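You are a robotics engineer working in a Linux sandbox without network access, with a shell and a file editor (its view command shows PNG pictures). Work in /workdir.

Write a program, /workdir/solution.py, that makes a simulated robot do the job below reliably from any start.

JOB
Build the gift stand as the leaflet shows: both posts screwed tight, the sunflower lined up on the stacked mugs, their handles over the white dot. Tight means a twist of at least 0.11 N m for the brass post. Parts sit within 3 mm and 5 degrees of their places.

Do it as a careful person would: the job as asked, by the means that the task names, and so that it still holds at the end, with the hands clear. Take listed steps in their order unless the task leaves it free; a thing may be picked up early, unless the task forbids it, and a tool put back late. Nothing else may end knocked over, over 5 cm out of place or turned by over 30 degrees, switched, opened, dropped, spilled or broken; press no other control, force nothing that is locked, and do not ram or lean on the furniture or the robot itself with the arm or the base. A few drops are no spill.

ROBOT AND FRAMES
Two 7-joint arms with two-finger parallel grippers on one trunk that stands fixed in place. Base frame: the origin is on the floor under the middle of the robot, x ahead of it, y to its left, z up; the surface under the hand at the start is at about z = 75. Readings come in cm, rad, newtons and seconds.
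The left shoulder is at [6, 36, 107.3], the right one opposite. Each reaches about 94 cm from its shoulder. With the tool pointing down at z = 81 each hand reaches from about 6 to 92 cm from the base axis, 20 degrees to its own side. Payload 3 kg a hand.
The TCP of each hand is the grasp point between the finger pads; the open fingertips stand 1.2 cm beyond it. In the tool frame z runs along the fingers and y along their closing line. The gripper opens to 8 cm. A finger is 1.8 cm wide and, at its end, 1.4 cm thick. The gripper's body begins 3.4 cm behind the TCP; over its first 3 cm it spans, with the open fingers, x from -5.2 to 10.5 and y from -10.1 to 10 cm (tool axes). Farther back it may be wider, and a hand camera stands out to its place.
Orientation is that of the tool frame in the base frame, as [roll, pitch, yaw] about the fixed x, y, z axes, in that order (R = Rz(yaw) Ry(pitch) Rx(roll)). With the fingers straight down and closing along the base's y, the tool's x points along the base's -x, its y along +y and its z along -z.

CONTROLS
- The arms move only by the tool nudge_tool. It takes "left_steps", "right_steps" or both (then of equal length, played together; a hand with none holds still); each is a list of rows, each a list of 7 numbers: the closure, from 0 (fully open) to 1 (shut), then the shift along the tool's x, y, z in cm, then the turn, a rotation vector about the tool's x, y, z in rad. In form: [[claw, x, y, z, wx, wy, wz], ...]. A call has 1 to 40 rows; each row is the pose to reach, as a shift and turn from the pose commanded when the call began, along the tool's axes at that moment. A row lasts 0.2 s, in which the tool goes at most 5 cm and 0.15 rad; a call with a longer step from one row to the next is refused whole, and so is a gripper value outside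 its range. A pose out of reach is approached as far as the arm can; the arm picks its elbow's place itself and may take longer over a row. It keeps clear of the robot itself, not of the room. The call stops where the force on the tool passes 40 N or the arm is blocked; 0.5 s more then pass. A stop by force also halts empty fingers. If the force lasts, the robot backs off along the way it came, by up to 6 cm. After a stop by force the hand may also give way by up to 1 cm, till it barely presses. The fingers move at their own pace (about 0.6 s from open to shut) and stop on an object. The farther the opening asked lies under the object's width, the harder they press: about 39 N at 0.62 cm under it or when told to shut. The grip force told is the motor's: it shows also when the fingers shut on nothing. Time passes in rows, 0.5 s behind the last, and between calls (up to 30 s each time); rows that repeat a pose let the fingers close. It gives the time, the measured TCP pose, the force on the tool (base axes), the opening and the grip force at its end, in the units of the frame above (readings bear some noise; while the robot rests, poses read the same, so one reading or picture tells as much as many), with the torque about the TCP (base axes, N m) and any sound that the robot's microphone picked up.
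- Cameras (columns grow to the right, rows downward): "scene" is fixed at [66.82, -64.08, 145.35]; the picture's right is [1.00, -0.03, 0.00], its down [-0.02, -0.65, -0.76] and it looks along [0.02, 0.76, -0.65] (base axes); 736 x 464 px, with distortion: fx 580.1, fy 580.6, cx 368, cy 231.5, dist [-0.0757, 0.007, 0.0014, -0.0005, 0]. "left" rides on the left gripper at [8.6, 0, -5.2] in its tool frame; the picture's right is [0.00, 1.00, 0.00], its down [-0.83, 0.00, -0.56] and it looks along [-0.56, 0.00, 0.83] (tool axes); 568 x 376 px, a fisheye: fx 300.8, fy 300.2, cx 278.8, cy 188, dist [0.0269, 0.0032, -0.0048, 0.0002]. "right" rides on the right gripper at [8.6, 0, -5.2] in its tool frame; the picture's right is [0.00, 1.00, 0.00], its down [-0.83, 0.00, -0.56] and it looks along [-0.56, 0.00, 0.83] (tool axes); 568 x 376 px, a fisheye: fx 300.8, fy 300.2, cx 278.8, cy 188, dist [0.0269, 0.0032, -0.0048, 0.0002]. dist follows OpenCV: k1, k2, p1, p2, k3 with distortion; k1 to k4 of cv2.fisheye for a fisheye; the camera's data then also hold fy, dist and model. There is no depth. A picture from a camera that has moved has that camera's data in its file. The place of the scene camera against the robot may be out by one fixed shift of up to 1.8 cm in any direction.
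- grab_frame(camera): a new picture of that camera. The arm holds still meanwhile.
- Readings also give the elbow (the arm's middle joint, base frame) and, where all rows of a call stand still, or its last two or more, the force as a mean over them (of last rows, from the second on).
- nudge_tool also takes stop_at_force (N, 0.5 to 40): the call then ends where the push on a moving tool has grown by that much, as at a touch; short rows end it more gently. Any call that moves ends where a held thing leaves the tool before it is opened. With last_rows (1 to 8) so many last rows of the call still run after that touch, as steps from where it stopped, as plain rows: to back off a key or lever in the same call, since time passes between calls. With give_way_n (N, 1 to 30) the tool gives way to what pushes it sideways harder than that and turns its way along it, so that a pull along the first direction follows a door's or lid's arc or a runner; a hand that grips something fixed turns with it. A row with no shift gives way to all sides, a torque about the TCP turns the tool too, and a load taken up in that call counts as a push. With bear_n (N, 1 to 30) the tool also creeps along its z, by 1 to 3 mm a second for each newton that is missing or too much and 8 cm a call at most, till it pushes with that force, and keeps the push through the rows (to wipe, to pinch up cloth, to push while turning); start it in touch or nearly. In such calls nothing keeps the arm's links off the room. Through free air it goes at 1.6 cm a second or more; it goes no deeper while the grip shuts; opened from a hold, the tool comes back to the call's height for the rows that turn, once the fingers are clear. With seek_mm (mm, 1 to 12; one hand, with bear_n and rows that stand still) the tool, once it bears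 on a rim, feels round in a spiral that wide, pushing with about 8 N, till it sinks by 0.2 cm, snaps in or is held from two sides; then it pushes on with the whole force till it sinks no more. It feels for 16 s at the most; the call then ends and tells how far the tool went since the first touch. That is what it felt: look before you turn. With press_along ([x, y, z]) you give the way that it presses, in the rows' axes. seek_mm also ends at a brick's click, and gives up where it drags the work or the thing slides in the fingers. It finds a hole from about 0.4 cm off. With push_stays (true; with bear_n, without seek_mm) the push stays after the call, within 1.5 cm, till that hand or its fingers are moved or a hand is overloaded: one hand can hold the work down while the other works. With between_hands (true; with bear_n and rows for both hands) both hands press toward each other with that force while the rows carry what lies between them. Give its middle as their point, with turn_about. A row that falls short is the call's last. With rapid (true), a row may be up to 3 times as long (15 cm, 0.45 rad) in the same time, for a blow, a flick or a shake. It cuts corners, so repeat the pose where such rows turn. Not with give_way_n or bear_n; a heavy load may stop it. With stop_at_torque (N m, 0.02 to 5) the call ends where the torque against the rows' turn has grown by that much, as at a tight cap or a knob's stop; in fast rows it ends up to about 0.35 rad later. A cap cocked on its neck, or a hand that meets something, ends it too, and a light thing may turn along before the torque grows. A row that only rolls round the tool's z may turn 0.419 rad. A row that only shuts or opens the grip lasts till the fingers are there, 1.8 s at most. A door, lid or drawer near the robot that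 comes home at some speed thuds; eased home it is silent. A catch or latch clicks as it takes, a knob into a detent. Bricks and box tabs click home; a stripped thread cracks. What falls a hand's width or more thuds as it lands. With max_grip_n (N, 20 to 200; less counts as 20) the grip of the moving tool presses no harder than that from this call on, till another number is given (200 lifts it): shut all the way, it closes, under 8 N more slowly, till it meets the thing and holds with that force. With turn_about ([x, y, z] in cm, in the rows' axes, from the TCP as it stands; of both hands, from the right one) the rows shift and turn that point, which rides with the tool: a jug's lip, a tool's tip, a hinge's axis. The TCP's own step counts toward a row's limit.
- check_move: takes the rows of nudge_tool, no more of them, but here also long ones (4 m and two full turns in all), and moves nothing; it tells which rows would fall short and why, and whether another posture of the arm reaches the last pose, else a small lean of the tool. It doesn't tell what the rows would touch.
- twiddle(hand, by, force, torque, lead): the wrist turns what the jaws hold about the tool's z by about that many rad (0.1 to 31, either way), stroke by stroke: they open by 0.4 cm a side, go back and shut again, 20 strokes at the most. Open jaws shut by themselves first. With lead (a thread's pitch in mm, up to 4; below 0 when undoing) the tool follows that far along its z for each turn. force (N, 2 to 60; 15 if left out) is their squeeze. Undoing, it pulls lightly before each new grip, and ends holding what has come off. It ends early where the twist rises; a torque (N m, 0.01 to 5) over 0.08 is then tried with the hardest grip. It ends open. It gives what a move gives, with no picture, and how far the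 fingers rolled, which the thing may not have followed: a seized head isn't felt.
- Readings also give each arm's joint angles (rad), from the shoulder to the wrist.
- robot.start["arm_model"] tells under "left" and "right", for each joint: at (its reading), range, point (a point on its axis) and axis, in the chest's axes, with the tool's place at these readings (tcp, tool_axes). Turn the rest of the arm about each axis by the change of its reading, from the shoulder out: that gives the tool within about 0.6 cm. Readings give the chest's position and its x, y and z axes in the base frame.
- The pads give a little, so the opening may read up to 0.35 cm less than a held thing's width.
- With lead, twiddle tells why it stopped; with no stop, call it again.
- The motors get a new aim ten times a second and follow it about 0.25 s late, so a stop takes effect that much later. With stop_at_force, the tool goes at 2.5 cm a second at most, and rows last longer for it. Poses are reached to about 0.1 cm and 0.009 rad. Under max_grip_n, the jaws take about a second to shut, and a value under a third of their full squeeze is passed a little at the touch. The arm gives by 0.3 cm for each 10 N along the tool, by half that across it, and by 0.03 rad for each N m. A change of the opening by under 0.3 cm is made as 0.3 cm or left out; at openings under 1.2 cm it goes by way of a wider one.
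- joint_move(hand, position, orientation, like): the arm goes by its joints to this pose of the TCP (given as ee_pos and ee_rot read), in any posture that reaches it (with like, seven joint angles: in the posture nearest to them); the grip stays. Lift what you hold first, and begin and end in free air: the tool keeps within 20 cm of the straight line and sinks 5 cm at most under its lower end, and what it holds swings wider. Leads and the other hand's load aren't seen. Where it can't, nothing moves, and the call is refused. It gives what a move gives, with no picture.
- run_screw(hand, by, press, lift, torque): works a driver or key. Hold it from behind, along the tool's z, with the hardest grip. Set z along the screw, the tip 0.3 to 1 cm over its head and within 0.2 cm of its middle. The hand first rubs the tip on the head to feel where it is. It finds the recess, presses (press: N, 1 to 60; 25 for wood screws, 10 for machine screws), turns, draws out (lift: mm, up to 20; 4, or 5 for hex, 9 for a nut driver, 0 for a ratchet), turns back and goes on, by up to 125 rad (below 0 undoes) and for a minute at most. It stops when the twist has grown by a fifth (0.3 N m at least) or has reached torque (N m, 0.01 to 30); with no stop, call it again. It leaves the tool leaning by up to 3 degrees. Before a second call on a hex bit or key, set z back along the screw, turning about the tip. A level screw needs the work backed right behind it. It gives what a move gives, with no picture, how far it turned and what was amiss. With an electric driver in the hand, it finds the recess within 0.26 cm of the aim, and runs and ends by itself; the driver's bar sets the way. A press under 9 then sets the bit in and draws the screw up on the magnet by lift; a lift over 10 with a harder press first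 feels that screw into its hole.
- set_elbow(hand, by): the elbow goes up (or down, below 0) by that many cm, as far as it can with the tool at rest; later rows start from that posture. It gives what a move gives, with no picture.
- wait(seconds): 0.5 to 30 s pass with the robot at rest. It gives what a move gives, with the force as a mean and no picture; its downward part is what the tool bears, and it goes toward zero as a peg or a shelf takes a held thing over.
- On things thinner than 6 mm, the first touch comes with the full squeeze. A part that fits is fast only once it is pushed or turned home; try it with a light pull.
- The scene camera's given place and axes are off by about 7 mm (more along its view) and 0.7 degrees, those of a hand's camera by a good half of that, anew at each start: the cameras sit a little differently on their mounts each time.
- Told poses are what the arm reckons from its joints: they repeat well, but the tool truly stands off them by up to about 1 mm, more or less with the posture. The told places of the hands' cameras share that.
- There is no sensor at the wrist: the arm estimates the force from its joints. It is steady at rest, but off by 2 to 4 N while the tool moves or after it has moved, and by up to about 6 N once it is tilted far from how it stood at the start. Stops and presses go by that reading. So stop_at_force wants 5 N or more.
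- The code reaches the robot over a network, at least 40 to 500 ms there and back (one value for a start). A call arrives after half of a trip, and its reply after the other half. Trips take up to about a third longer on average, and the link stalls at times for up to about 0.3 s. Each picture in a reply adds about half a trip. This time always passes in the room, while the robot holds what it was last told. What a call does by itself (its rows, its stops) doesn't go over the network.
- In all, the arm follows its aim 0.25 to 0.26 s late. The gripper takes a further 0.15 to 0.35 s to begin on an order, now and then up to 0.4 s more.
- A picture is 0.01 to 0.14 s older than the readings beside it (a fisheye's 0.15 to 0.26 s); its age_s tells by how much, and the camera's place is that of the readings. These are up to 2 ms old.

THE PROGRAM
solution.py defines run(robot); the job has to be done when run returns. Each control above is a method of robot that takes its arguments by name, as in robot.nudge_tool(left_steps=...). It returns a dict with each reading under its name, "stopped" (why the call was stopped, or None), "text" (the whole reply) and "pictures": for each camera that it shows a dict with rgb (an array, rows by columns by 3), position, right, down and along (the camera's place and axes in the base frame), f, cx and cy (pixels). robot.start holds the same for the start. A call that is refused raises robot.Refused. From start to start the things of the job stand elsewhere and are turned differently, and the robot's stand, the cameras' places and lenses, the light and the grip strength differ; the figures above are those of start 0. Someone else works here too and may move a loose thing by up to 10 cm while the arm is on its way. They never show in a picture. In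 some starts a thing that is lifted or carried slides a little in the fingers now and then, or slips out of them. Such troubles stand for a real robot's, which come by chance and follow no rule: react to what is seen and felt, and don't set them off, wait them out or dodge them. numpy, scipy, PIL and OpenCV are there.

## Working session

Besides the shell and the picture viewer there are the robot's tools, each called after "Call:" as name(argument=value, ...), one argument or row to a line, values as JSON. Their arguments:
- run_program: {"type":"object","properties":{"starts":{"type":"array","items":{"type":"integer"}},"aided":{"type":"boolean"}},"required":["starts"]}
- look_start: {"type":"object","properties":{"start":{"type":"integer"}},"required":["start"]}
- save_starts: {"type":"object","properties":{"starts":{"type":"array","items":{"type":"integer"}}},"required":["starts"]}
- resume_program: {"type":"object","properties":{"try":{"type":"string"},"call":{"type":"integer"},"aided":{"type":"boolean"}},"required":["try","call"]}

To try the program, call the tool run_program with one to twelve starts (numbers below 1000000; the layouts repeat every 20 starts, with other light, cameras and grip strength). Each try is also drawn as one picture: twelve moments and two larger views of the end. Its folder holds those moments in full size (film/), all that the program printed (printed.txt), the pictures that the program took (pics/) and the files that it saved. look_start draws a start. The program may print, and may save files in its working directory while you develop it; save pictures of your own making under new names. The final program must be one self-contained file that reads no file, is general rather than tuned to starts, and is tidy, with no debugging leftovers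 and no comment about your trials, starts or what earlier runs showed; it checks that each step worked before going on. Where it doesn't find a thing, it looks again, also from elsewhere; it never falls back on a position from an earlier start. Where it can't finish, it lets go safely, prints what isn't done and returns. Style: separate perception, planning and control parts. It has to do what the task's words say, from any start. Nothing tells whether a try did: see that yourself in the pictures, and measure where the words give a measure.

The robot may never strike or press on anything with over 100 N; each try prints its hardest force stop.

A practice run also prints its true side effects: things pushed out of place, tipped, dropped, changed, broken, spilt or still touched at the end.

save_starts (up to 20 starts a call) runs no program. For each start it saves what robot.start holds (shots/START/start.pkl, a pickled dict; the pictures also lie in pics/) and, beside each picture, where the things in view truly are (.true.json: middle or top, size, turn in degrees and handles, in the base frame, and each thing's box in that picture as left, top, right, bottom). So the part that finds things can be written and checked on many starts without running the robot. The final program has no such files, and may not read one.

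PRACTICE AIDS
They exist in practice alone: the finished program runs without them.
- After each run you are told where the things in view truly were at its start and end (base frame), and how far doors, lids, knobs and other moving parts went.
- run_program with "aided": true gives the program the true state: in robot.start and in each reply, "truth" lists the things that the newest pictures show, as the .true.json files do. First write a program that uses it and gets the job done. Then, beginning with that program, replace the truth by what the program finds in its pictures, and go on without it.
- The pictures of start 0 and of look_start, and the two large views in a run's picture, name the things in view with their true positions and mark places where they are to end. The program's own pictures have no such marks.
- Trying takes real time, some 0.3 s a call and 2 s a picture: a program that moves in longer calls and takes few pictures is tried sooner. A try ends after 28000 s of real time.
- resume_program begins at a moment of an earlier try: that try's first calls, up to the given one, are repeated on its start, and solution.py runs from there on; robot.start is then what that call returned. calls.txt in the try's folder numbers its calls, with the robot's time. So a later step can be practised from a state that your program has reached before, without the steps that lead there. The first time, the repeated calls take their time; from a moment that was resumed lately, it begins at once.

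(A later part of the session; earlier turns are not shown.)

```bash
cd /workdir && ls && wc -l src/*.py && cat dev/mk.py && ./py dev/mk.py && ls runs | tail -20
```

```text
dev
pics
py
runs
shots
solution.py
src
start0
v
  106 src/a_geometry.py
  208 src/b_shapes.py
   81 src/c_kit.py
   27 src/c_robot.py
  247 src/d_vision.py
  225 src/e_scene.py
  138 src/f_arm.py
  346 src/g_plan.py
  193 src/h_control.py
  330 src/i_job.py
 1901 total
# mk.py [final] | [stop=name] [from=run:call] [extra=file]
import sys,glob,zlib,base64
A=dict(a.split('=') for a in sys.argv[1:] if '=' in a)
s=''.join(open(f).read() for f in sorted(glob.glob('/workdir/src/*.py')))
if 'final' not in sys.argv:
    st,call='',0
    if 'from' in A:
        r,call=A['from'].split(':'); call=int(call); st=base64.b64encode(zlib.compress(open(glob.glob('/workdir/runs/%s*'%r)[0]+'/s%04d.pkl'%call,'rb').read())).decode()
    s+='\nCALL0, STOP_AT, STATE = %d, %r, %r\n'%(call,A.get('stop'),st)+open('/workdir/dev/hooks.py').read()
    if 'extra' in A: s+=open(A['extra']).read()
compile(s,'solution.py','exec'); open('/workdir/solution.py','w').write(s)
015_start0
016_start0
017_start0
018_start0
019_start0
020_start0
020_start2
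021_start0
021_start2
022_start0
022_start2
023_start0
024_start2
025_start15
026_start0
026_start1
026_start10
026_start2
026_start4
026_start7
```

```bash
cd /workdir && cat src/h_control.py
```

```text
# ======================================================================================
# Control: one hand
# ======================================================================================

MOST_ROWS, WIDEST_TURN = 40, 2.0
TRAVEL_STEP, TRAVEL_TURN = 3.0, 0.12
TOUCH_FORCE = 6.0
LEAST_PLAY = 0.08
STROKE_STEP, THREAD_TURNS, TIGHT_TWIST = 7.5 * DEG, 4, 0.13
GIVE = 0.02


class Mishap(Exception):
    """A step went wrong in a way that looking again and trying again may put right."""

    def __init__(self, what, lost=None):
        super().__init__(what)
        self.lost = lost


class Hand:
    """Moves an arm by tool poses in the base frame, and keeps its latest readings.

    aim is the commanded pose, frame the measured one, and load the part that it holds.
    """

    def __init__(self, robot, arm):
        self.robot, self.arm, self.mount = robot, arm, Offset()
        self.load, self.load_width, self.opening = None, 0.0, FULL_OPENING
        self.read(robot.start)
        self.aim = self.frame

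    def read(self, reply):
        position, angles, self.force, self.torque, self.width = (
            reply[f"{self.arm.side}_{name}"] for name in ("ee_pos", "ee_rot", "force", "wrist_torque", "grip_width"))
        self.frame = pose(position, Rotation.from_euler("xyz", angles).as_matrix())
        self.stopped = reply.get("stopped")

    def rows(self, poses, openings):
        """The poses as rows for the robot, with turns that grow on past half a revolution."""
        rows, turn = [], np.zeros(3)
        for step, opening in zip(inverse(self.aim) @ np.array(poses), openings):
            short = rotvec_of(step)
            turn = min(short, short - 2 * np.pi * unit(short), key=lambda other: np.linalg.norm(other - turn))
            rows.append([1 - opening / FULL_OPENING, *step[:3, 3].tolist(), *turn.tolist()])
        return {f"{self.arm.side}_steps": rows}

    def play(self, poses, openings=None, **options):
        """Goes through the poses; tells whether the last one was reached without a stop."""
        openings = openings or [self.opening] * len(poses)
        while poses:
            chunk = list(itertools.takewhile(lambda tool: gap(self.aim, tool)[1] < WIDEST_TURN, poses[:MOST_ROWS]))
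            poses, widths, openings = poses[len(chunk):], openings[:len(chunk)], openings[len(chunk):]
            self.read(self.robot.nudge_tool(**self.rows(chunk, widths), **options))
            self.aim = self.reached([self.aim, *chunk]) if self.stopped else chunk[-1]
            self.opening = widths[-1]
            self.check_load()
            distance, angle = gap(self.aim, self.frame)
            if distance > 0.6 or angle > 0.05:
                self.aim = self.frame
                return False
            if self.stopped:
                return False
        return True

    def check_load(self):
        if self.load and self.width < self.load_width / 2:
            part = self.load
            self.unload()
            raise Mishap(f"the {part.name} slipped out of the fingers", lost=part)

    def take(self, part, grasp):
        """Notes a part as held by a grasp, with the fingers having centred it along their closing line."""
        miss = inverse(part.frame @ grasp.tool) @ self.frame
        held = grasp.tool @ pose(miss[:3, 3] * (1, 0, 1), rot(rotvec_of(miss) * Y))
        self.load, self.load_width, part.carrier, part.local = part, self.width, self, inverse(held)

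    def unload(self):
        if self.load:
            self.load.ride(None)
        self.load = None

    def reached(self, path):
        """The pose on a path that is nearest to the measured one, which is what a stop leaves commanded."""
        poses = [between(a, b, share) for a, b in zip(path, path[1:]) for share in np.linspace(0, 1, 11)]
        return min(poses, key=lambda tool: np.dot(gap(tool, self.frame), (1, 10)))

    def rest(self):
        """Lets the arm come to rest, and brings the aim toward the pose that is then measured."""
        self.read(self.robot.wait(seconds=0.8))
        self.aim = between(self.aim, self.frame, 0.3)
        self.check_load()

    def grip(self, opening):
        if opening != self.opening:
            self.play([self.aim], [opening])

    def release(self, opening, retreat):
        self.unload()
        self.grip(opening)
        self.slide(shifted(self.aim, retreat), force=10.0)

    def wrench(self):
        """The level force on the tool and the torque about the vertical, at rest."""
        self.read(self.robot.wait(seconds=0.5))
        return np.r_[self.force[:2], self.torque[2]]

    def bear(self, poses, force, **options):
        """Goes through poses while bearing down with a force."""
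        self.play(poses, bear_n=force, press_along=(-Z @ self.aim[:3, :3]).tolist(), **options)
        self.aim = self.frame

    def slide(self, goal, step=0.5, force=None):
        """Goes straight to a pose, or until the push has grown by a force; tells whether it got there."""
        distance, angle = gap(self.aim, goal)
        count = int(max(distance / step, angle / (0.1 * min(step, 1)))) + 1
        poses = [between(self.aim, goal, share) for share in np.linspace(0, 1, count + 1)[1:]]
        return self.play(poses, **({"stop_at_force": force} if force else {}))

    def lower(self, goal, seat):
        """Lowers the load into a seat, whose heights count from a tool pose; tells whether it went in."""
        def seated():
            return self.frame[2, 3] - goal[2, 3] < seat.rest + 0.22

        heights = [seat.rim + 0.4]
        while heights[-1] > seat.rest - 0.5:
            heights.append(heights[-1] - (0.3 if seat.rest + 0.6 < heights[-1] < seat.rim - 0.4 else 0.1))
        path = [shifted(goal, height * Z) for height in heights]
        if self.slide(path[0], 0.3, TOUCH_FORCE):
            self.play(path[1:], stop_at_force=TOUCH_FORCE)
        if not seated() and seat.play < LEAST_PLAY:
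            self.bear([self.aim] * 2, 8.0, seek_mm=4)
        return seated()

    def set_down(self, table):
        height = apply(self.load.frame, self.load.shape.corners)[:, 2].min() - table
        self.slide(shifted(self.aim, -height * Z), 0.4, TOUCH_FORCE)
        self.release(min(self.width + 1, FULL_OPENING), STAND_OFF * Z)

    def drag(self, drag):
        """Bears with the shut fingertips on a thing, draws it along, and rises off it."""
        self.slide(shifted(drag.tool, 0.5 * Z), 0.5, TOUCH_FORCE)
        self.slide(shifted(drag.tool, -0.5 * Z), 0.1, TOUCH_FORCE)
        shares = np.linspace(0, 1, min(MOST_ROWS, int(np.linalg.norm(drag.shift) / 0.25)))
        self.bear([shifted(self.aim, share * drag.shift) for share in shares], TOUCH_FORCE)
        self.slide(shifted(self.aim, STAND_OFF * Z))

    def stroke(self, path, steps, grasp):
        """Turns a post by some steps of a path and lets go; gives the push and the twist that it bore back."""
        behind = min(range(len(path)), key=lambda index: gap(path[index], self.aim)[1])
        shut = [*path[:steps + 1], path[steps]]
        done = self.play([*path[behind::-1], *shut], [grasp.release] * (behind + 1) + [0.0] * len(shut))
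        if not done or abs(self.width - grasp.width) > 0.5:
            raise Mishap("a stroke on the post went wrong")
        held = self.wrench()
        self.grip(grasp.release)
        return held - self.wrench()

    def tighten(self, path, grasp):
        """Screws in a post by strokes along a path of poses, a stroke step apart; tells whether it got tight.

        The path follows the post's push, so as to stay on its axis. Once the post is home, the fingers slip on it.
        """
        longest, felt = len(path) - 1, 0
        running = [longest] * round(THREAD_TURNS * 2 * np.pi / STROKE_STEP / longest)
        tightening = [max(2, min(longest, 8) - count % 4) for count in range(24)]
        for count, steps in enumerate(running + tightening, 1 - len(running)):
            *push, twist = self.stroke(path, steps, grasp)
            path = [shifted(tool, GIVE * np.r_[push, 0]) for tool in path]
            felt += count > 0 and twist > TIGHT_TWIST
            if felt >= 2 and count >= 3:
                return True
        return False

    def along(self, waypoints):
        legs = zip([self.aim, *waypoints], waypoints)
        return [tool for start, end in legs for tool in (*self.arm.leg(start, end, TRAVEL_STEP, TRAVEL_TURN), end)]

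    def reaches(self, poses):
        rows = self.rows(poses[::-(len(poses) // MOST_ROWS + 1)][::-1], itertools.repeat(self.opening))
        return "fall short" not in self.robot.check_move(**rows)["text"]

    def travel(self, goal, room):
        """Goes to a pose by a way that keeps clear of the room."""
        ways = routes(room, self.arm, self.aim, goal, self.width, self.load)
        paths = (self.along(waypoints) for waypoints in itertools.islice(ways, 8))
        path = next(filter(self.reaches, paths), None)
        if not path:
            raise Mishap(f"the {self.arm.side} arm has no clear way")
        if not self.play(path):
            raise Mishap(f"the {self.arm.side} arm was stopped on its way")
```

```bash
cd /workdir && cat src/i_job.py
```

```text
# ======================================================================================
# The job
# ======================================================================================

HOVER = 1.0
PLACE_SLACK, TURN_SLACK = 0.3, 3.5 * DEG
FAIR_SCORE, WORTHWHILE = 1.25, 0.3
PATIENCE = 8
DITHER = [(0, 0), (0, 0), (0, 1), (0, -1), (1, 0), (-1, 0), (1, 1), (-1, -1), (1, -1), (-1, 1), (0, 2), (0, -2)]
PARTS = [name for names, _ in STEPS for name in names]


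class Job:
    """things is what is known to be on the table; placed gives the place of each part that is on the stand."""

    def __init__(self, robot):
        self.robot, self.mount = robot, Offset()
        self.hands = {arm: Hand(robot, arm) for arm in ARMS}
        self.things, self.placed, self.area = {}, {}, None
        self.tried, self.loose_post, self.last_loss = [], None, TABLE_GUESS

    @property
    def base(self):
        return self.things["base"]

    def room(self, without=None, moved=()):
        """The room without one named thing, and with some parts as if they were moved."""
        things = {**self.things, **{part.name: part for part in moved}}
        return Room(self.base.position[2] - BASE_HEIGHT, [things[name] for name in things if name != without])

    def park(self, hand, room):
        goal = parking(hand.arm, hand.aim)
        if gap(hand.aim, goal)[0] > 1:
            hand.travel(goal, room)

    def take_turn(self, arm):
        """The arm's hand, once the other one is out of its way."""
        for other in self.hands.values():
            if other.arm != arm:
                self.park(other, self.room())
        return self.hands[arm]

    # Looking

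    def look(self, hand=None):
        """A view from a hand's camera, once the hand rests, or from the fixed camera."""
        if hand:
            hand.rest()
        camera = hand.arm.side if hand else "scene"
        picture = self.robot.grab_frame(camera=camera)["pictures"][camera]
        arms = [part for other in self.hands.values() for part in other.arm.parts(other.frame, other.width)]
        return View(picture, hand and hand.frame, (hand or self).mount, arms, self.things)

    def inspect(self, hand, on_stand):
        """Views from a hand and from the fixed camera; at the stand, that is refitted to them."""
        views = [self.look(hand), self.look()]
        if on_stand and track_stand(views, self.base) < 0.25:
            raise Mishap("the stand does not show")
        return views

    def survey(self):
        """Finds the base, looks over the table around it from both hands, and finds the kit in those views."""
        overhead = Room(TABLE_GUESS[2] + 22, [])
        for hand in self.hands.values():
            self.park(hand, overhead)
        fixed = self.look()
        views = [fixed]
        for _ in range(3):
            base, views = find_base(views), []
            for hand in self.hands.values():
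                for eye, *turn in SURVEYS[hand.arm.side]:
                    hand.travel(lookout(hand.arm, base.position + eye, *turn), overhead)
                    views.append(self.look(hand))
                self.park(hand, overhead)
            if calibrate(views, base):
                break
        else:
            raise Mishap("the base was not found")
        self.things["base"] = base
        find_kit(views, self.things)
        fit([(fixed, thing) for thing in self.things.values()], {self.mount: SCENE_FREEDOM},
            (12, 10, 8, 6, 4, 3, 2, 2))
        self.area = self.room().area()

    def search(self, attempt):
        """Looks for missing parts from one lookout after another, and from other ones with each attempt."""
        centre = self.base.position + 4 * Z + 4 * heading(2.4 * attempt)
        lookouts = [(arm, lookout(arm, centre + eye, *turn)) for arm in ARMS for eye, *turn in SURVEYS[arm.side]]
        lookouts.sort(key=lambda entry: np.linalg.norm((entry[1] @ CAMERA)[:3, 3] - self.last_loss))
        views = []
        while missing := [name for name in PARTS if name not in self.things]:
            if not lookouts:
                raise Mishap(f"the {missing[0]} was not found")
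            arm, tool = lookouts.pop(0)
            hand = self.take_turn(arm)
            hand.travel(tool, self.room())
            views = [self.look(hand), *views[:2]]
            find_kit([*views, self.look()], self.things)

    # Handling one part

    def approach(self, part, access):
        """Brings the open fingers around a part; gives the hand."""
        hand = self.take_turn(access.arm)
        self.tried.append((access.arm, access.grasp))
        hand.grip(access.grasp.opening)
        hand.travel(shifted(access.tool, access.retreat), self.room())
        part.frame = access.frame
        if part.carrier:
            self.inspect(hand, True)
        elif track_resting([self.look(hand)], part) < 0.4:
            raise Mishap(f"the {part.name} is not where it was", lost=part)
        distance, angle = gap(part.frame, access.frame)
        if distance > 1.0 or angle > 0.2:
            self.tried.clear()
            raise Mishap(f"the {part.name} lies otherwise than planned")
        turn = rot(Z * yaw_of(part.frame @ inverse(access.frame)))
        tool = pose((part.frame @ access.grasp.tool)[:3, 3], turn @ access.tool[:3, :3])
        hand.slide(shifted(tool, access.retreat), 1.0)
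        if not hand.slide(tool, force=8.0):
            hand.slide(shifted(tool, access.retreat))
            raise Mishap(f"the fingers met something on their way to the {part.name}")
        return hand

    def put(self, hand, access, seat, on_stand):
        """Seats the held part, lets go of it, and looks whether it sits there."""
        part = hand.load
        place = part.at(access.frame)
        place.ride(self.base if on_stand else None)

        def tool(shift):
            return shifted(place.frame, shift) @ inverse(part.local)

        hover = access.lift * Z
        hand.travel(tool(hover), self.room(part.name))
        for offset in DITHER:
            if track_held(self.inspect(hand, on_stand), part) < 0.3:
                raise Mishap(f"the {part.name} does not show in the fingers")
            distance, angle = gap(hand.aim, tool(hover))
            if distance > 0.7 or angle > 0.06:
                hand.travel(tool(hover), self.room(part.name))
            elif hand.lower(tool([*np.multiply(offset, seat.play), 0]), seat):
                break
            else:
                hand.slide(tool(hover), 0.4, 2 * TOUCH_FORCE)
        else:
            raise Mishap(f"the {part.name} does not go into its seat")
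        hand.release(access.grasp.release, access.retreat)
        views = self.inspect(hand, on_stand)
        seated = part.at(upright(place.position + seat.rest * Z, yaw_of(place.frame)))
        if track_released(views, part, seated.frame) < 0.35:
            raise Mishap(f"the {part.name} did not stay where it was put", lost=part)
        off = np.linalg.norm(part.centre - seated.centre) > PLACE_SLACK or gap(part.frame, seated.frame)[1] > TURN_SLACK
        if on_stand and off:
            raise Mishap(f"the {part.name} sits off its place")

    def carry(self, part, way, seat):
        """Takes a part and puts it; if that fails with the part in the hand, puts it back."""
        hand, grasp = self.approach(part, way.pick), way.pick.grasp
        hand.grip(0.0)
        if abs(hand.width - grasp.width + 0.1) > 0.35:
            hand.release(grasp.opening, way.pick.retreat)
            raise Mishap(f"the fingers did not get hold of the {part.name}")
        hand.take(part, grasp)
        origin = replace(way.pick, frame=part.frame)
        try:
            if not hand.slide(shifted(hand.aim, origin.lift * Z), force=15.0):
                raise Mishap(f"the {part.name} did not come free")
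            self.put(hand, way.put, seat, seat is not TABLE_SEAT)
        except Mishap:
            if hand.load:
                self.put(hand, origin, Seat(origin.lift - HOVER, 0.0, 0.12), False)
            raise

    def screw(self, post):
        """Runs a post down its thread, and strokes on until the fingers slip on it with more twist than is asked."""
        arc = stroke_of(Site(self.room(post.name), post, True, 0.1, grasps=SCREW_GRASPS, doubted=self.tried))
        if not arc:
            raise Mishap(f"no arm can turn the {post.name}")
        hand = self.approach(post, arc[0])
        path = [turned(hand.aim, -Z * STROKE_STEP * index, apply(post.frame, POST_HOLD))
                for index in range(2 * len(arc) - 1)]
        while len(path) > 5 and not hand.reaches(path):
            path = path[:-2]
        try:
            tight = hand.tighten(path, arc[0].grasp)
        finally:
            hand.release(arc[0].grasp.opening, min(arc, key=lambda way: gap(way.tool, hand.frame)[1]).retreat)
        if not tight:
            raise Mishap(f"the {post.name} did not get tight")
        post.local = self.placed[post.name]
        self.inspect(hand, True)

    def draw_out(self, bar):
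        """Drags a bar that no grasp gets at to where one does; tells whether there was a way to."""
        drag = drag_of(self.room(bar.name), bar, self.area)
        if drag:
            hand = self.take_turn(drag.arm)
            hand.grip(0.0)
            hand.travel(shifted(drag.tool, STAND_OFF * Z), self.room())
            hand.drag(drag)
            bar.frame = shifted(bar.frame, drag.shift)
            if track_resting([self.look(hand), self.look()], bar) < 0.4:
                raise Mishap("the bar did not follow the fingers", lost=bar)
        return drag is not None

    # The leaflet's steps

    def source(self, part, moved=()):
        return Site(self.room(part.name, moved), part, True, doubted=self.tried)

    def target(self, part, place, moved=()):
        tilts = np.array((0, -3, -6) if part.shape is BAR else (0,)) * DEG
        hover = HANDLING[part.shape].seat.rim + HOVER
        return Site(self.room(part.name, moved), part.at(self.base.frame @ place), False, hover, tilts)

    def moves(self, parts, places, moved=()):
        """For each of the places, the best move of each of some like parts to it."""
        sources = [self.source(part, moved) for part in parts]
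        targets = [self.target(parts[0], place, moved) for place in places]
        return [[Move(source, target, place, next(transfers(source, target), None)) for source in sources]
                for target, place in zip(targets, places)]

    def next_move(self, parts, places):
        """The best move to the hardest place or, of the last two, the first of the best pair of moves."""
        def pair_score(move):
            part = move.source.part
            last = self.moves([other for other in parts if other is not part],
                              [place for place in places if place is not move.place],
                              [part.at(self.base.frame @ move.place)])[0][0]
            return joint_score(move.score, last.score), move.score

        table = self.moves(parts, places)
        if len(parts) == 2:
            return max(itertools.chain(*table), key=lambda move: (move.way is not None, *pair_score(move)))
        return min((max(row, key=lambda move: move.score) for row in table), key=lambda move: move.score)

    def stage(self, source, target, score):
        """Moves a part to a spot from where it goes to the target with a clearly better score, if there is one."""
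        way = stopover(source, target, self.area)
        if way and way.score > score + WORTHWHILE:
            self.carry(source.part, way, TABLE_SEAT)
            self.tried.clear()
            return True

    def make_way(self, step):
        """Moves to a stopover each later part that would be hard to get at once a step's parts are on the stand."""
        names, places = STEPS[step]
        coming = [self.things[name].at(self.base.frame @ place) for name, place in zip(names, places)]
        for (name, *_), (place, *_) in STEPS[step + 1:]:
            part = self.things[name]
            if part.shape in (MUG, BAR) and (later := self.source(part, coming).best()) < FAIR_SCORE:
                if (source := self.source(part)).best() > later + WORTHWHILE:
                    self.stage(source, self.target(part, place, coming), later)

    def advance(self, move):
        """Brings a part to its place or, where it is hard to get there, nearer to that."""
        part = move.source.part
        if move.score < FAIR_SCORE and part.shape in (MUG, BAR) and self.stage(move.source, move.target, move.score):
            return
        if not move.way:
            if part.shape is BAR and self.draw_out(part):
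                return
            raise Mishap(f"no grasp brings the {part.name} to its place")
        self.carry(part, move.way, HANDLING[part.shape].seat)
        part.ride(self.base)
        self.placed[part.name] = move.place
        if part.shape is POST:
            self.loose_post, part.local = part, shifted(move.place, HANDLING[POST].seat.rest * Z)
        self.tried.clear()

    def work_on(self, step):
        names, places = STEPS[step]
        if self.loose_post:
            self.screw(self.loose_post)
            self.loose_post = None
            self.tried.clear()
            return
        taken = [self.placed[name] for name in names if name in self.placed]
        if not taken:
            self.make_way(step)
        self.advance(self.next_move([self.things[name] for name in names if name not in self.placed],
                                    [place for place in places if not any(place is other for other in taken)]))

    def undone(self):
        return [name for name in PARTS if name not in self.placed or self.things[name] is self.loose_post]

    def recover(self, mishap):
        if mishap.lost:
            self.tried.clear()
            self.last_loss = self.things.pop(mishap.lost.name).position
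            hand = min(self.hands.values(), key=lambda hand: np.linalg.norm(hand.frame[:3, 3] - self.last_loss))
            hand.slide(shifted(hand.aim, 6 * Z), force=10.0)

    def build(self):
        for step, (names, _) in enumerate(STEPS):
            mishaps, rounds = 0, itertools.count()
            while set(names) & set(self.undone()):
                try:
                    self.search(mishaps)
                    self.work_on(step)
                except Mishap as mishap:
                    mishaps += 1
                    if mishaps > PATIENCE or any(hand.load for hand in self.hands.values()):
                        raise
                    self.recover(mishap)
                if next(rounds) > 3 * PATIENCE:
                    raise Mishap(f"the {names[0]} gets no nearer to its place")

    def finish(self):
        """Sets down what is still held, and takes the hands away."""
        for hand in self.hands.values():
            if hand.load:
                hand.set_down(self.room().table)
        for hand in self.hands.values():
            if self.things:
                self.park(hand, self.room())


def run(robot):
    job = Job(robot)
    for stages in ((job.survey, job.build), (job.finish,)):
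        try:
            for stage in stages:
                stage()
        except (Mishap, robot.Refused) as trouble:
            print(f"Stopped: {trouble}.")
    print(f"Not done: {', '.join(job.undone())}." if job.undone() else "The gift stand is built.")
```

```bash
cd /workdir && cat src/g_plan.py
```

```text
# ======================================================================================
# Planning: grasps, and transfers of a part from one place to another
# ======================================================================================

PAD_MIDDLE = 0.25
STAND_OFF, LEAST_LIFT = 5.0, 2.0
POST_HOLD = (0, 0, 18.3)
LEAST_CLEARANCE, AMPLE_CLEARANCE, CLEARANCE_WORTH = 0.1, 0.7, 1.5
HOPELESS = -9.0


@dataclass(eq=False)
class Grasp:
    """The tool's pose in a part's frame, the part's width there, and the openings before and after."""
    tool: np.ndarray
    width: float
    opening: float
    release: float
    merit: float


def grasp(point, azimuth, pitch, camera_up, widths, merit):
    axes = tool_axes(azimuth * DEG, pitch * DEG, camera_up)
    return Grasp(pose(point - PAD_MIDDLE * axes[:, 2], axes), *widths, merit)


def post_grasp(pitch, camera_up):
    return grasp(POST_HOLD, 0, pitch, camera_up, (2.1, 4.5, 3.4), -0.01 * abs(pitch - 25) - 0.2 * camera_up)


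def mug_grasps():
    """Grasps across the body and, for a mug at the end of the reach, short ones and ones over the handle."""
    for side in (0, 180):
        for azimuth in range(side - 60, side + 61, 10):
            for pitch in (0, 15, 30, 42, 52):
                yield grasp((0, 0, 3.9), azimuth, pitch, True, (5.5, 8.0, 7.0), -0.01 * abs(pitch - 35))
            for pitch in (10, 20, 30):
                yield grasp((0, 0, 3.9), azimuth, pitch, False, (5.5, 8.0, 7.0), -0.3 - 0.01 * abs(pitch - 15))
            for pitch in (45, 52, 60):
                yield grasp(4.1 * Z - 0.55 * heading(azimuth * DEG), azimuth, pitch, True, (5.5, 8.0, 7.0), -0.6)
        for azimuth, pitch in itertools.product((80, 90, 100), (45, 52, 60)):
            yield grasp((0.9, 0, 3.3), side + azimuth, pitch, True, (7.25, 8.0, 8.0), -0.7)


def coaster_grasps():
    """Grasps by the faces at the near corner, and from above by the edges."""
    for x, pitch in itertools.product((-2.0, -2.8), (25, 35, 45, 55)):
        yield grasp((x, 0, 6.35), 0, pitch, True, (0.5, 1.4, 1.0), -0.01 * abs(pitch - 40))
    for azimuth, pitch in itertools.product((-90, 90), (0, 10, 20, 30, 40)):
        yield grasp((0, 0, 5.9), azimuth, pitch, False, (7.0, 8.0, 7.8), -0.01 * abs(pitch - 10))


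def bar_grasps():
    """Grasps across the bar anywhere along it, also with the fingers barely open for a tight spot."""
    for y, (tips, opening) in itertools.product(np.arange(-11, 11.1, 0.5), ((0.2, 4.0), (0.3, 2.9))):
        for pitch, camera_up in [*((up, True) for up in (0, 15, 30, 40)), *((down, False) for down in (0, 10, 20))]:
            height = tips + (FINGER_TIP - PAD_MIDDLE) * np.cos(pitch * DEG) + 0.9 * np.sin(pitch * DEG)
            merit = 0.2 * (opening - 4) - 0.02 * abs(y) - (0.004 if camera_up else 0.01) * pitch
            yield grasp((0, y, height), -90, pitch, camera_up, (2.4, opening, opening), merit)


def spoon_grasps():
    """Grasps by the bowl's faces, at pitches that leave the handle in the camera's sight."""
    for pitch, camera_up in ((22, True), (32, True), (15, False), (25, False), (35, False)):
        yield grasp((-0.25, 0, 9.3), 0, pitch, camera_up, (0.4, 1.8, 0.9), -0.01 * abs(pitch - 25) - 0.2 * camera_up)


def turns_about_z(count):
    return np.array([upright((0, 0, 0), 2 * np.pi * index / count) for index in range(count)])


@dataclass
class Seat:
    """On its way down a part meets the rim, then comes to rest, at these heights over its place.

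    It goes in when it is off by less than the play.
    """
    rim: float
    rest: float
    play: float


@dataclass
class Handling:
    """How a kind of part is held, which of its poses look alike, and how it is seated on the stand."""
    grasps: list
    symmetries: np.ndarray
    seat: Seat


TABLE_SEAT = Seat(0.0, 0.0, 0.5)
HANDLING = {
    POST: Handling([post_grasp(pitch, True) for pitch in range(25, 46, 5)], turns_about_z(24), Seat(1.2, 0.4, 0.15)),
    MUG: Handling(list(mug_grasps()), turns_about_z(1), Seat(RECESS_DEPTH, 0.0, 0.1)),
    COASTER: Handling(list(coaster_grasps()), turns_about_z(1), Seat(SLOT_DEPTH, 0.0, 0.05)),
    BAR: Handling(list(bar_grasps()), turns_about_z(2), Seat(1.5, 0.0, 0.1)),
    SPOON: Handling(list(spoon_grasps()), turns_about_z(1), Seat(7.3, 0.0, 0.18))}
SCREW_GRASPS = [post_grasp(pitch, up) for pitch in (15, 25, 35, 45) for up in (False, True)]


@dataclass
class Access:
    """A way for an arm to get at a part in a pose: the grasp, the shift to the stand-off, and the part's lift."""
    arm: Arm
    grasp: Grasp
    frame: np.ndarray
    retreat: np.ndarray
    lift: float
    score: float

    @property
    def tool(self):
        return self.frame @ self.grasp.tool


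def ease_at(arm, frames, grasps, lift):
    """For each grasp and frame: the arm's ease at the grasp and with the part lifted."""
    tools = frames[None] @ np.array([one.tool for one in grasps])[:, None]
    return np.minimum(arm.posture(tools).ease, arm.posture(pose(lift * Z) @ tools).ease)


def lift_of(room, part):
    """How far a part must be lifted to come free of what it stands in or between."""
    return next((height for height in np.arange(LEAST_LIFT, 9.1, 0.5)
                 if separation(part.at(shifted(part.frame, height * Z)), room.points) > 1.2), LEAST_LIFT)


class Site:
    """Where a part is to be taken from or put, with the ways to get at it there by each key (arm, grasp).

    The part may also be put tilted about its own y axis, by any of the given tilts. A key counts less for each
    time that it is among the doubted ones. hopes gives the best score that a key can have, as far as is known.
    """

    def __init__(self, room, part, taking, lift=None, tilts=(0.0,), grasps=None, doubted=()):
        grasps, symmetries = grasps or HANDLING[part.shape].grasps, HANDLING[part.shape].symmetries
        self.room, self.part, self.taking, self.lift = room, part, taking, lift or lift_of(room, part)
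        self.frames = np.concatenate([part.frame @ pose(rotation=rot(Y * tilt)) @ symmetries for tilt in tilts])
        merits = np.repeat(-3 * np.abs(tilts), len(symmetries))
        self.scores, self.found = {}, {}
        for arm in ARMS:
            for one, ease in zip(grasps, ease_at(arm, self.frames, grasps, self.lift)):
                if ease.max() > 0:
                    merit = merits + one.merit - 0.5 * doubted.count((arm, one))
                    self.scores[arm, one] = np.where(ease > 0, np.sqrt(np.abs(ease)) + merit, HOPELESS)
        self.hopes = {key: scores.max() + CLEARANCE_WORTH for key, scores in self.scores.items()}

    def access(self, key):
        if key not in self.found:
            best, scores = None, self.scores[key]
            for index in np.argsort(-scores):
                if scores[index] > HOPELESS and (best is None or best.score < scores[index] + CLEARANCE_WORTH - 0.1):
                    new = self.examine(*key, self.frames[index], scores[index])
                    best = new if new and (best is None or new.score > best.score) else best
            self.found[key], self.hopes[key] = best, best.score if best else HOPELESS
        return self.found[key]

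    def examine(self, arm, one, frame, score):
        tool, opening = frame @ one.tool, one.opening if self.taking else one.release
        if separation(Thing("hand", hand_shape(opening), tool), self.room.points, LEAST_CLEARANCE) < LEAST_CLEARANCE:
            return None
        own = self.part.at(frame).surface()

        def clearance(shifts, opening, least, leaving):
            for there in (shifted(tool, shift) for shift in shifts):
                if least > LEAST_CLEARANCE:
                    least = min(least, self.room.clearance(arm, there, opening))
                    if leaving:
                        apart = separation(arm.parts(there, opening)[0], own, AMPLE_CLEARANCE)
                        least = least if apart > (opening - one.width) / 2 - 0.05 else min(least, apart)
            return least

        least = clearance([0 * Z], opening, AMPLE_CLEARANCE, True)
        least = clearance(np.outer((0.3, 1), self.lift * Z), one.width, least, False)
        best, retreat = LEAST_CLEARANCE, None
        for way in (-tool[:3, 2], Z, unit(-tool[:3, 2] * (1, 1, 0) + 0.2 * Z)):
            if best < least - 0.03 and arm.posture(shifted(tool, STAND_OFF * way)).ease > 0:
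                have = clearance(np.outer((0.8, 2.2, STAND_OFF), way), opening, least, True)
                best, retreat = (have, STAND_OFF * way) if have > best + 0.02 else (best, retreat)
        if retreat is not None:
            return Access(arm, one, frame, retreat, self.lift, score + CLEARANCE_WORTH * best / AMPLE_CLEARANCE)

    def leading(self, count):
        """Some of the best accesses."""
        keys = sorted(self.hopes, key=self.hopes.get, reverse=True)
        return list(itertools.islice(filter(None, map(self.access, keys)), count))

    def best(self):
        """The score of the best access."""
        while self.hopes and (key := max(self.hopes, key=self.hopes.get)) not in self.found:
            self.access(key)
        return max(self.hopes.values(), default=HOPELESS)


@dataclass
class Transfer:
    pick: Access
    put: Access
    score: float


@dataclass
class Move:
    """A part's move to a place on the stand, with the best way to make it if there is any."""
    source: Site
    target: Site
    place: np.ndarray
    way: Transfer

    @property
    def score(self):
        return self.way.score if self.way else HOPELESS


def joint_score(*scores):
    return 0.7 * min(scores) + 0.15 * sum(scores) if min(scores) > HOPELESS else HOPELESS


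def transfers(source, target):
    """Yields the ways to carry a part between two sites with one grasp, the best first."""
    def hope(key):
        return joint_score(source.hopes.get(key, HOPELESS), target.hopes[key])

    hopes = {key: hope(key) for key in target.hopes if hope(key) > HOPELESS}
    while hopes:
        key = max(hopes, key=hopes.get)
        expected = hopes.pop(key)
        if source.access(key) and target.access(key):
            if hope(key) > expected - 0.05:
                yield Transfer(source.access(key), target.access(key), hope(key))
            else:
                hopes[key] = hope(key)


def depth_in(area, points):
    return min(cv2.pointPolygonTest(area, (float(x), float(y)), True) for x, y, _ in points)


def free_spots(room, part, area):
    """Upright poses of a part on free table within an area, and how roomy each is."""
    low = room.points[room.points[:, 2] < room.table + 10] * (1, 1, 0)
    places = [np.r_[area.mean(0), 0] + shift for shift in lattice(0.7 * np.ptp(area, axis=0), 2.0)]
    spots = [part.at(pose(place + room.table * Z) @ turn)
             for place in places if depth_in(area, [place]) > 1.5 and np.linalg.norm(low - place, axis=1).min() > 2.5
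             for turn in turns_about_z(24)[:24 // len(HANDLING[part.shape].symmetries)]]
    spots = [spot for spot in spots if depth_in(area, apply(spot.frame, part.shape.corners)) > -4]
    space = np.array([separation(spot, room.points, 5) for spot in spots])
    return np.array([spot.frame for spot in spots])[space > 1.3], space[space > 1.3]


def stopover(source, target, area):
    """The best transfer to a free spot in an area of the table, scored with the way on from there to the target."""
    part, symmetries = source.part, HANDLING[source.part.shape].symmetries
    spots, space = free_spots(target.room, part, area)
    frames, ends = (spots[:, None] @ symmetries).reshape(-1, 4, 4), []
    for site in (source, target):
        hope = np.full(len(spots), HOPELESS)
        for end in site.leading(40):
            ease = ease_at(end.arm, frames, [end.grasp], LEAST_LIFT).reshape(len(spots), -1).max(1)
            score = np.minimum(end.score, CLEARANCE_WORTH + ease + end.grasp.merit) + 0.1 * ease
            hope = np.maximum(hope, np.where(ease > 0.2, score, HOPELESS))
        ends.append(hope)
    hopes, best = np.min(ends, 0) + 0.05 * (np.sum(ends, 0) + space), None
    for _ in range(40):
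        index = np.argmax(hopes)
        if hopes[index] < -5 or best and best.score > hopes[index] - 0.6:
            break
        spot = part.at(spots[index])
        alike = np.linalg.norm((spots - spots[index])[:, :2, (0, 3)] * (8, 1), axis=(1, 2)) < 4.5
        hopes[alike], hopes[index] = hopes[alike] - 0.15, HOPELESS
        onward = next(transfers(Site(target.room, spot, True), target), None)
        there = onward and next(transfers(source, Site(source.room, spot, False)), None)
        if there and not (best and best.score > joint_score(there.score, onward.score)):
            best = replace(there, score=joint_score(there.score, onward.score))
    return best


@dataclass
class Drag:
    """Shut fingertips bear on a part at this tool pose, and draw it along by the shift."""
    arm: Arm
    tool: np.ndarray
    shift: np.ndarray


def presses(room, bar, shift):
    """Yields the drags that shift a bar, as (score, drag)."""
    for arm, turn, y, lean in itertools.product(ARMS, turns_about_z(2), range(-10, 11, 2), range(-20, 21, 5)):
        axes = tool_axes(0, lean * DEG)
        tool = bar.frame @ turn @ pose((0, y, 1.2) - FINGER_TIP * axes[:, 2], axes)
        path = [shifted(tool, share * shift) for share in np.linspace(0, 1, 7)]
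        path += [shifted(end, height * Z) for end in (path[0], path[-1]) for height in (2, STAND_OFF)]
        if arm.posture(np.array(path)).ease.min() > 0.3:
            least = min(room.clearance(arm, there, 0.0) for there in path)
            lead = np.dot(tool[:3, 3] - bar.position, unit(shift))
            if least > LEAST_CLEARANCE:
                yield min(least, 1.0) + 0.03 * lead - 0.015 * abs(lean), Drag(arm, tool, shift)


def drag_of(room, bar, area):
    """The shortest drag, if there is one, that draws a hemmed-in bar lengthwise to where it is well grasped."""
    for length in sorted(range(-12, 13), key=abs)[1:]:
        there = bar.at(shifted(bar.frame, length * bar.frame[:3, 1]))
        if separation(there, room.points) > -0.1 and depth_in(area, [there.position]) > 3:
            if Site(room, there, True).best() > 1.5:
                for _, drag in best_first(presses(room, bar, there.position - bar.position)):
                    return drag


def stroke_of(site):
    """The accesses along the best clockwise arc, a multiple of 30 degrees long, on which an arm can turn a post."""
    arcs = [(0, [])]
    for (arm, one), scores in site.scores.items():
        rolls = arm.posture(site.frames @ one.tool).roll
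        ways = [site.examine(arm, one, frame, score) if score > HOPELESS else None
                for frame, score in zip(site.frames, scores)]
        for start, count in itertools.product(range(len(ways)), (3, 5, 7)):
            indices = start - np.arange(count)
            arc, haste = [ways[index] for index in indices], np.abs(np.diff(rolls[indices])).max()
            if all(arc) and haste < 0.65:
                arcs.append((min(way.score for way in arc) + 0.3 * count - haste, arc))
    return best_first(arcs)[0][1]


# Where the hands' cameras look over the kit from: the eye's place from the base, azimuth, pitch, camera up.
SURVEYS = {
    "left": [((-20, 8, 29), -15, 0, False), ((-6, 18, 30), -105, 0, False),
             ((-2, 14, 35), -10, 34, True), ((-16, 10, 32), -10, 34, True)],
    "right": [((-24, -24, 29), 30, 0, False), ((-10, -34, 31), 100, 0, False),
              ((-2, -12, 36), 15, 34, True), ((-15, -10, 33), 15, 34, True)]}


def lookout(arm, eye, azimuth, pitch, camera_up):
    """The tool pose that puts the camera at the eye, turned off the azimuth as far as the arm needs."""
    turns = [tool_axes((azimuth + off) * DEG, pitch * DEG, camera_up) for off in (0, 10, -10, 20, -20, 35, -35)]
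    tools = [pose(eye - axes @ CAMERA[:3, 3], axes) for axes in turns]
    return max(tools, key=lambda tool: min(arm.posture(tool).ease, 0.3))


def parking(arm, tool):
    """A pose out of the other arm's and the fixed camera's way, with the hand rolled much as it is."""
    roll = np.clip(arm.coordinates(tool)[5], 0, np.pi)
    position = np.array([46, 41 * arm.sign, 106])
    return pose(position, arm.unrolled(position, (0, 0)) @ rot(Z * arm.sign * roll))
```

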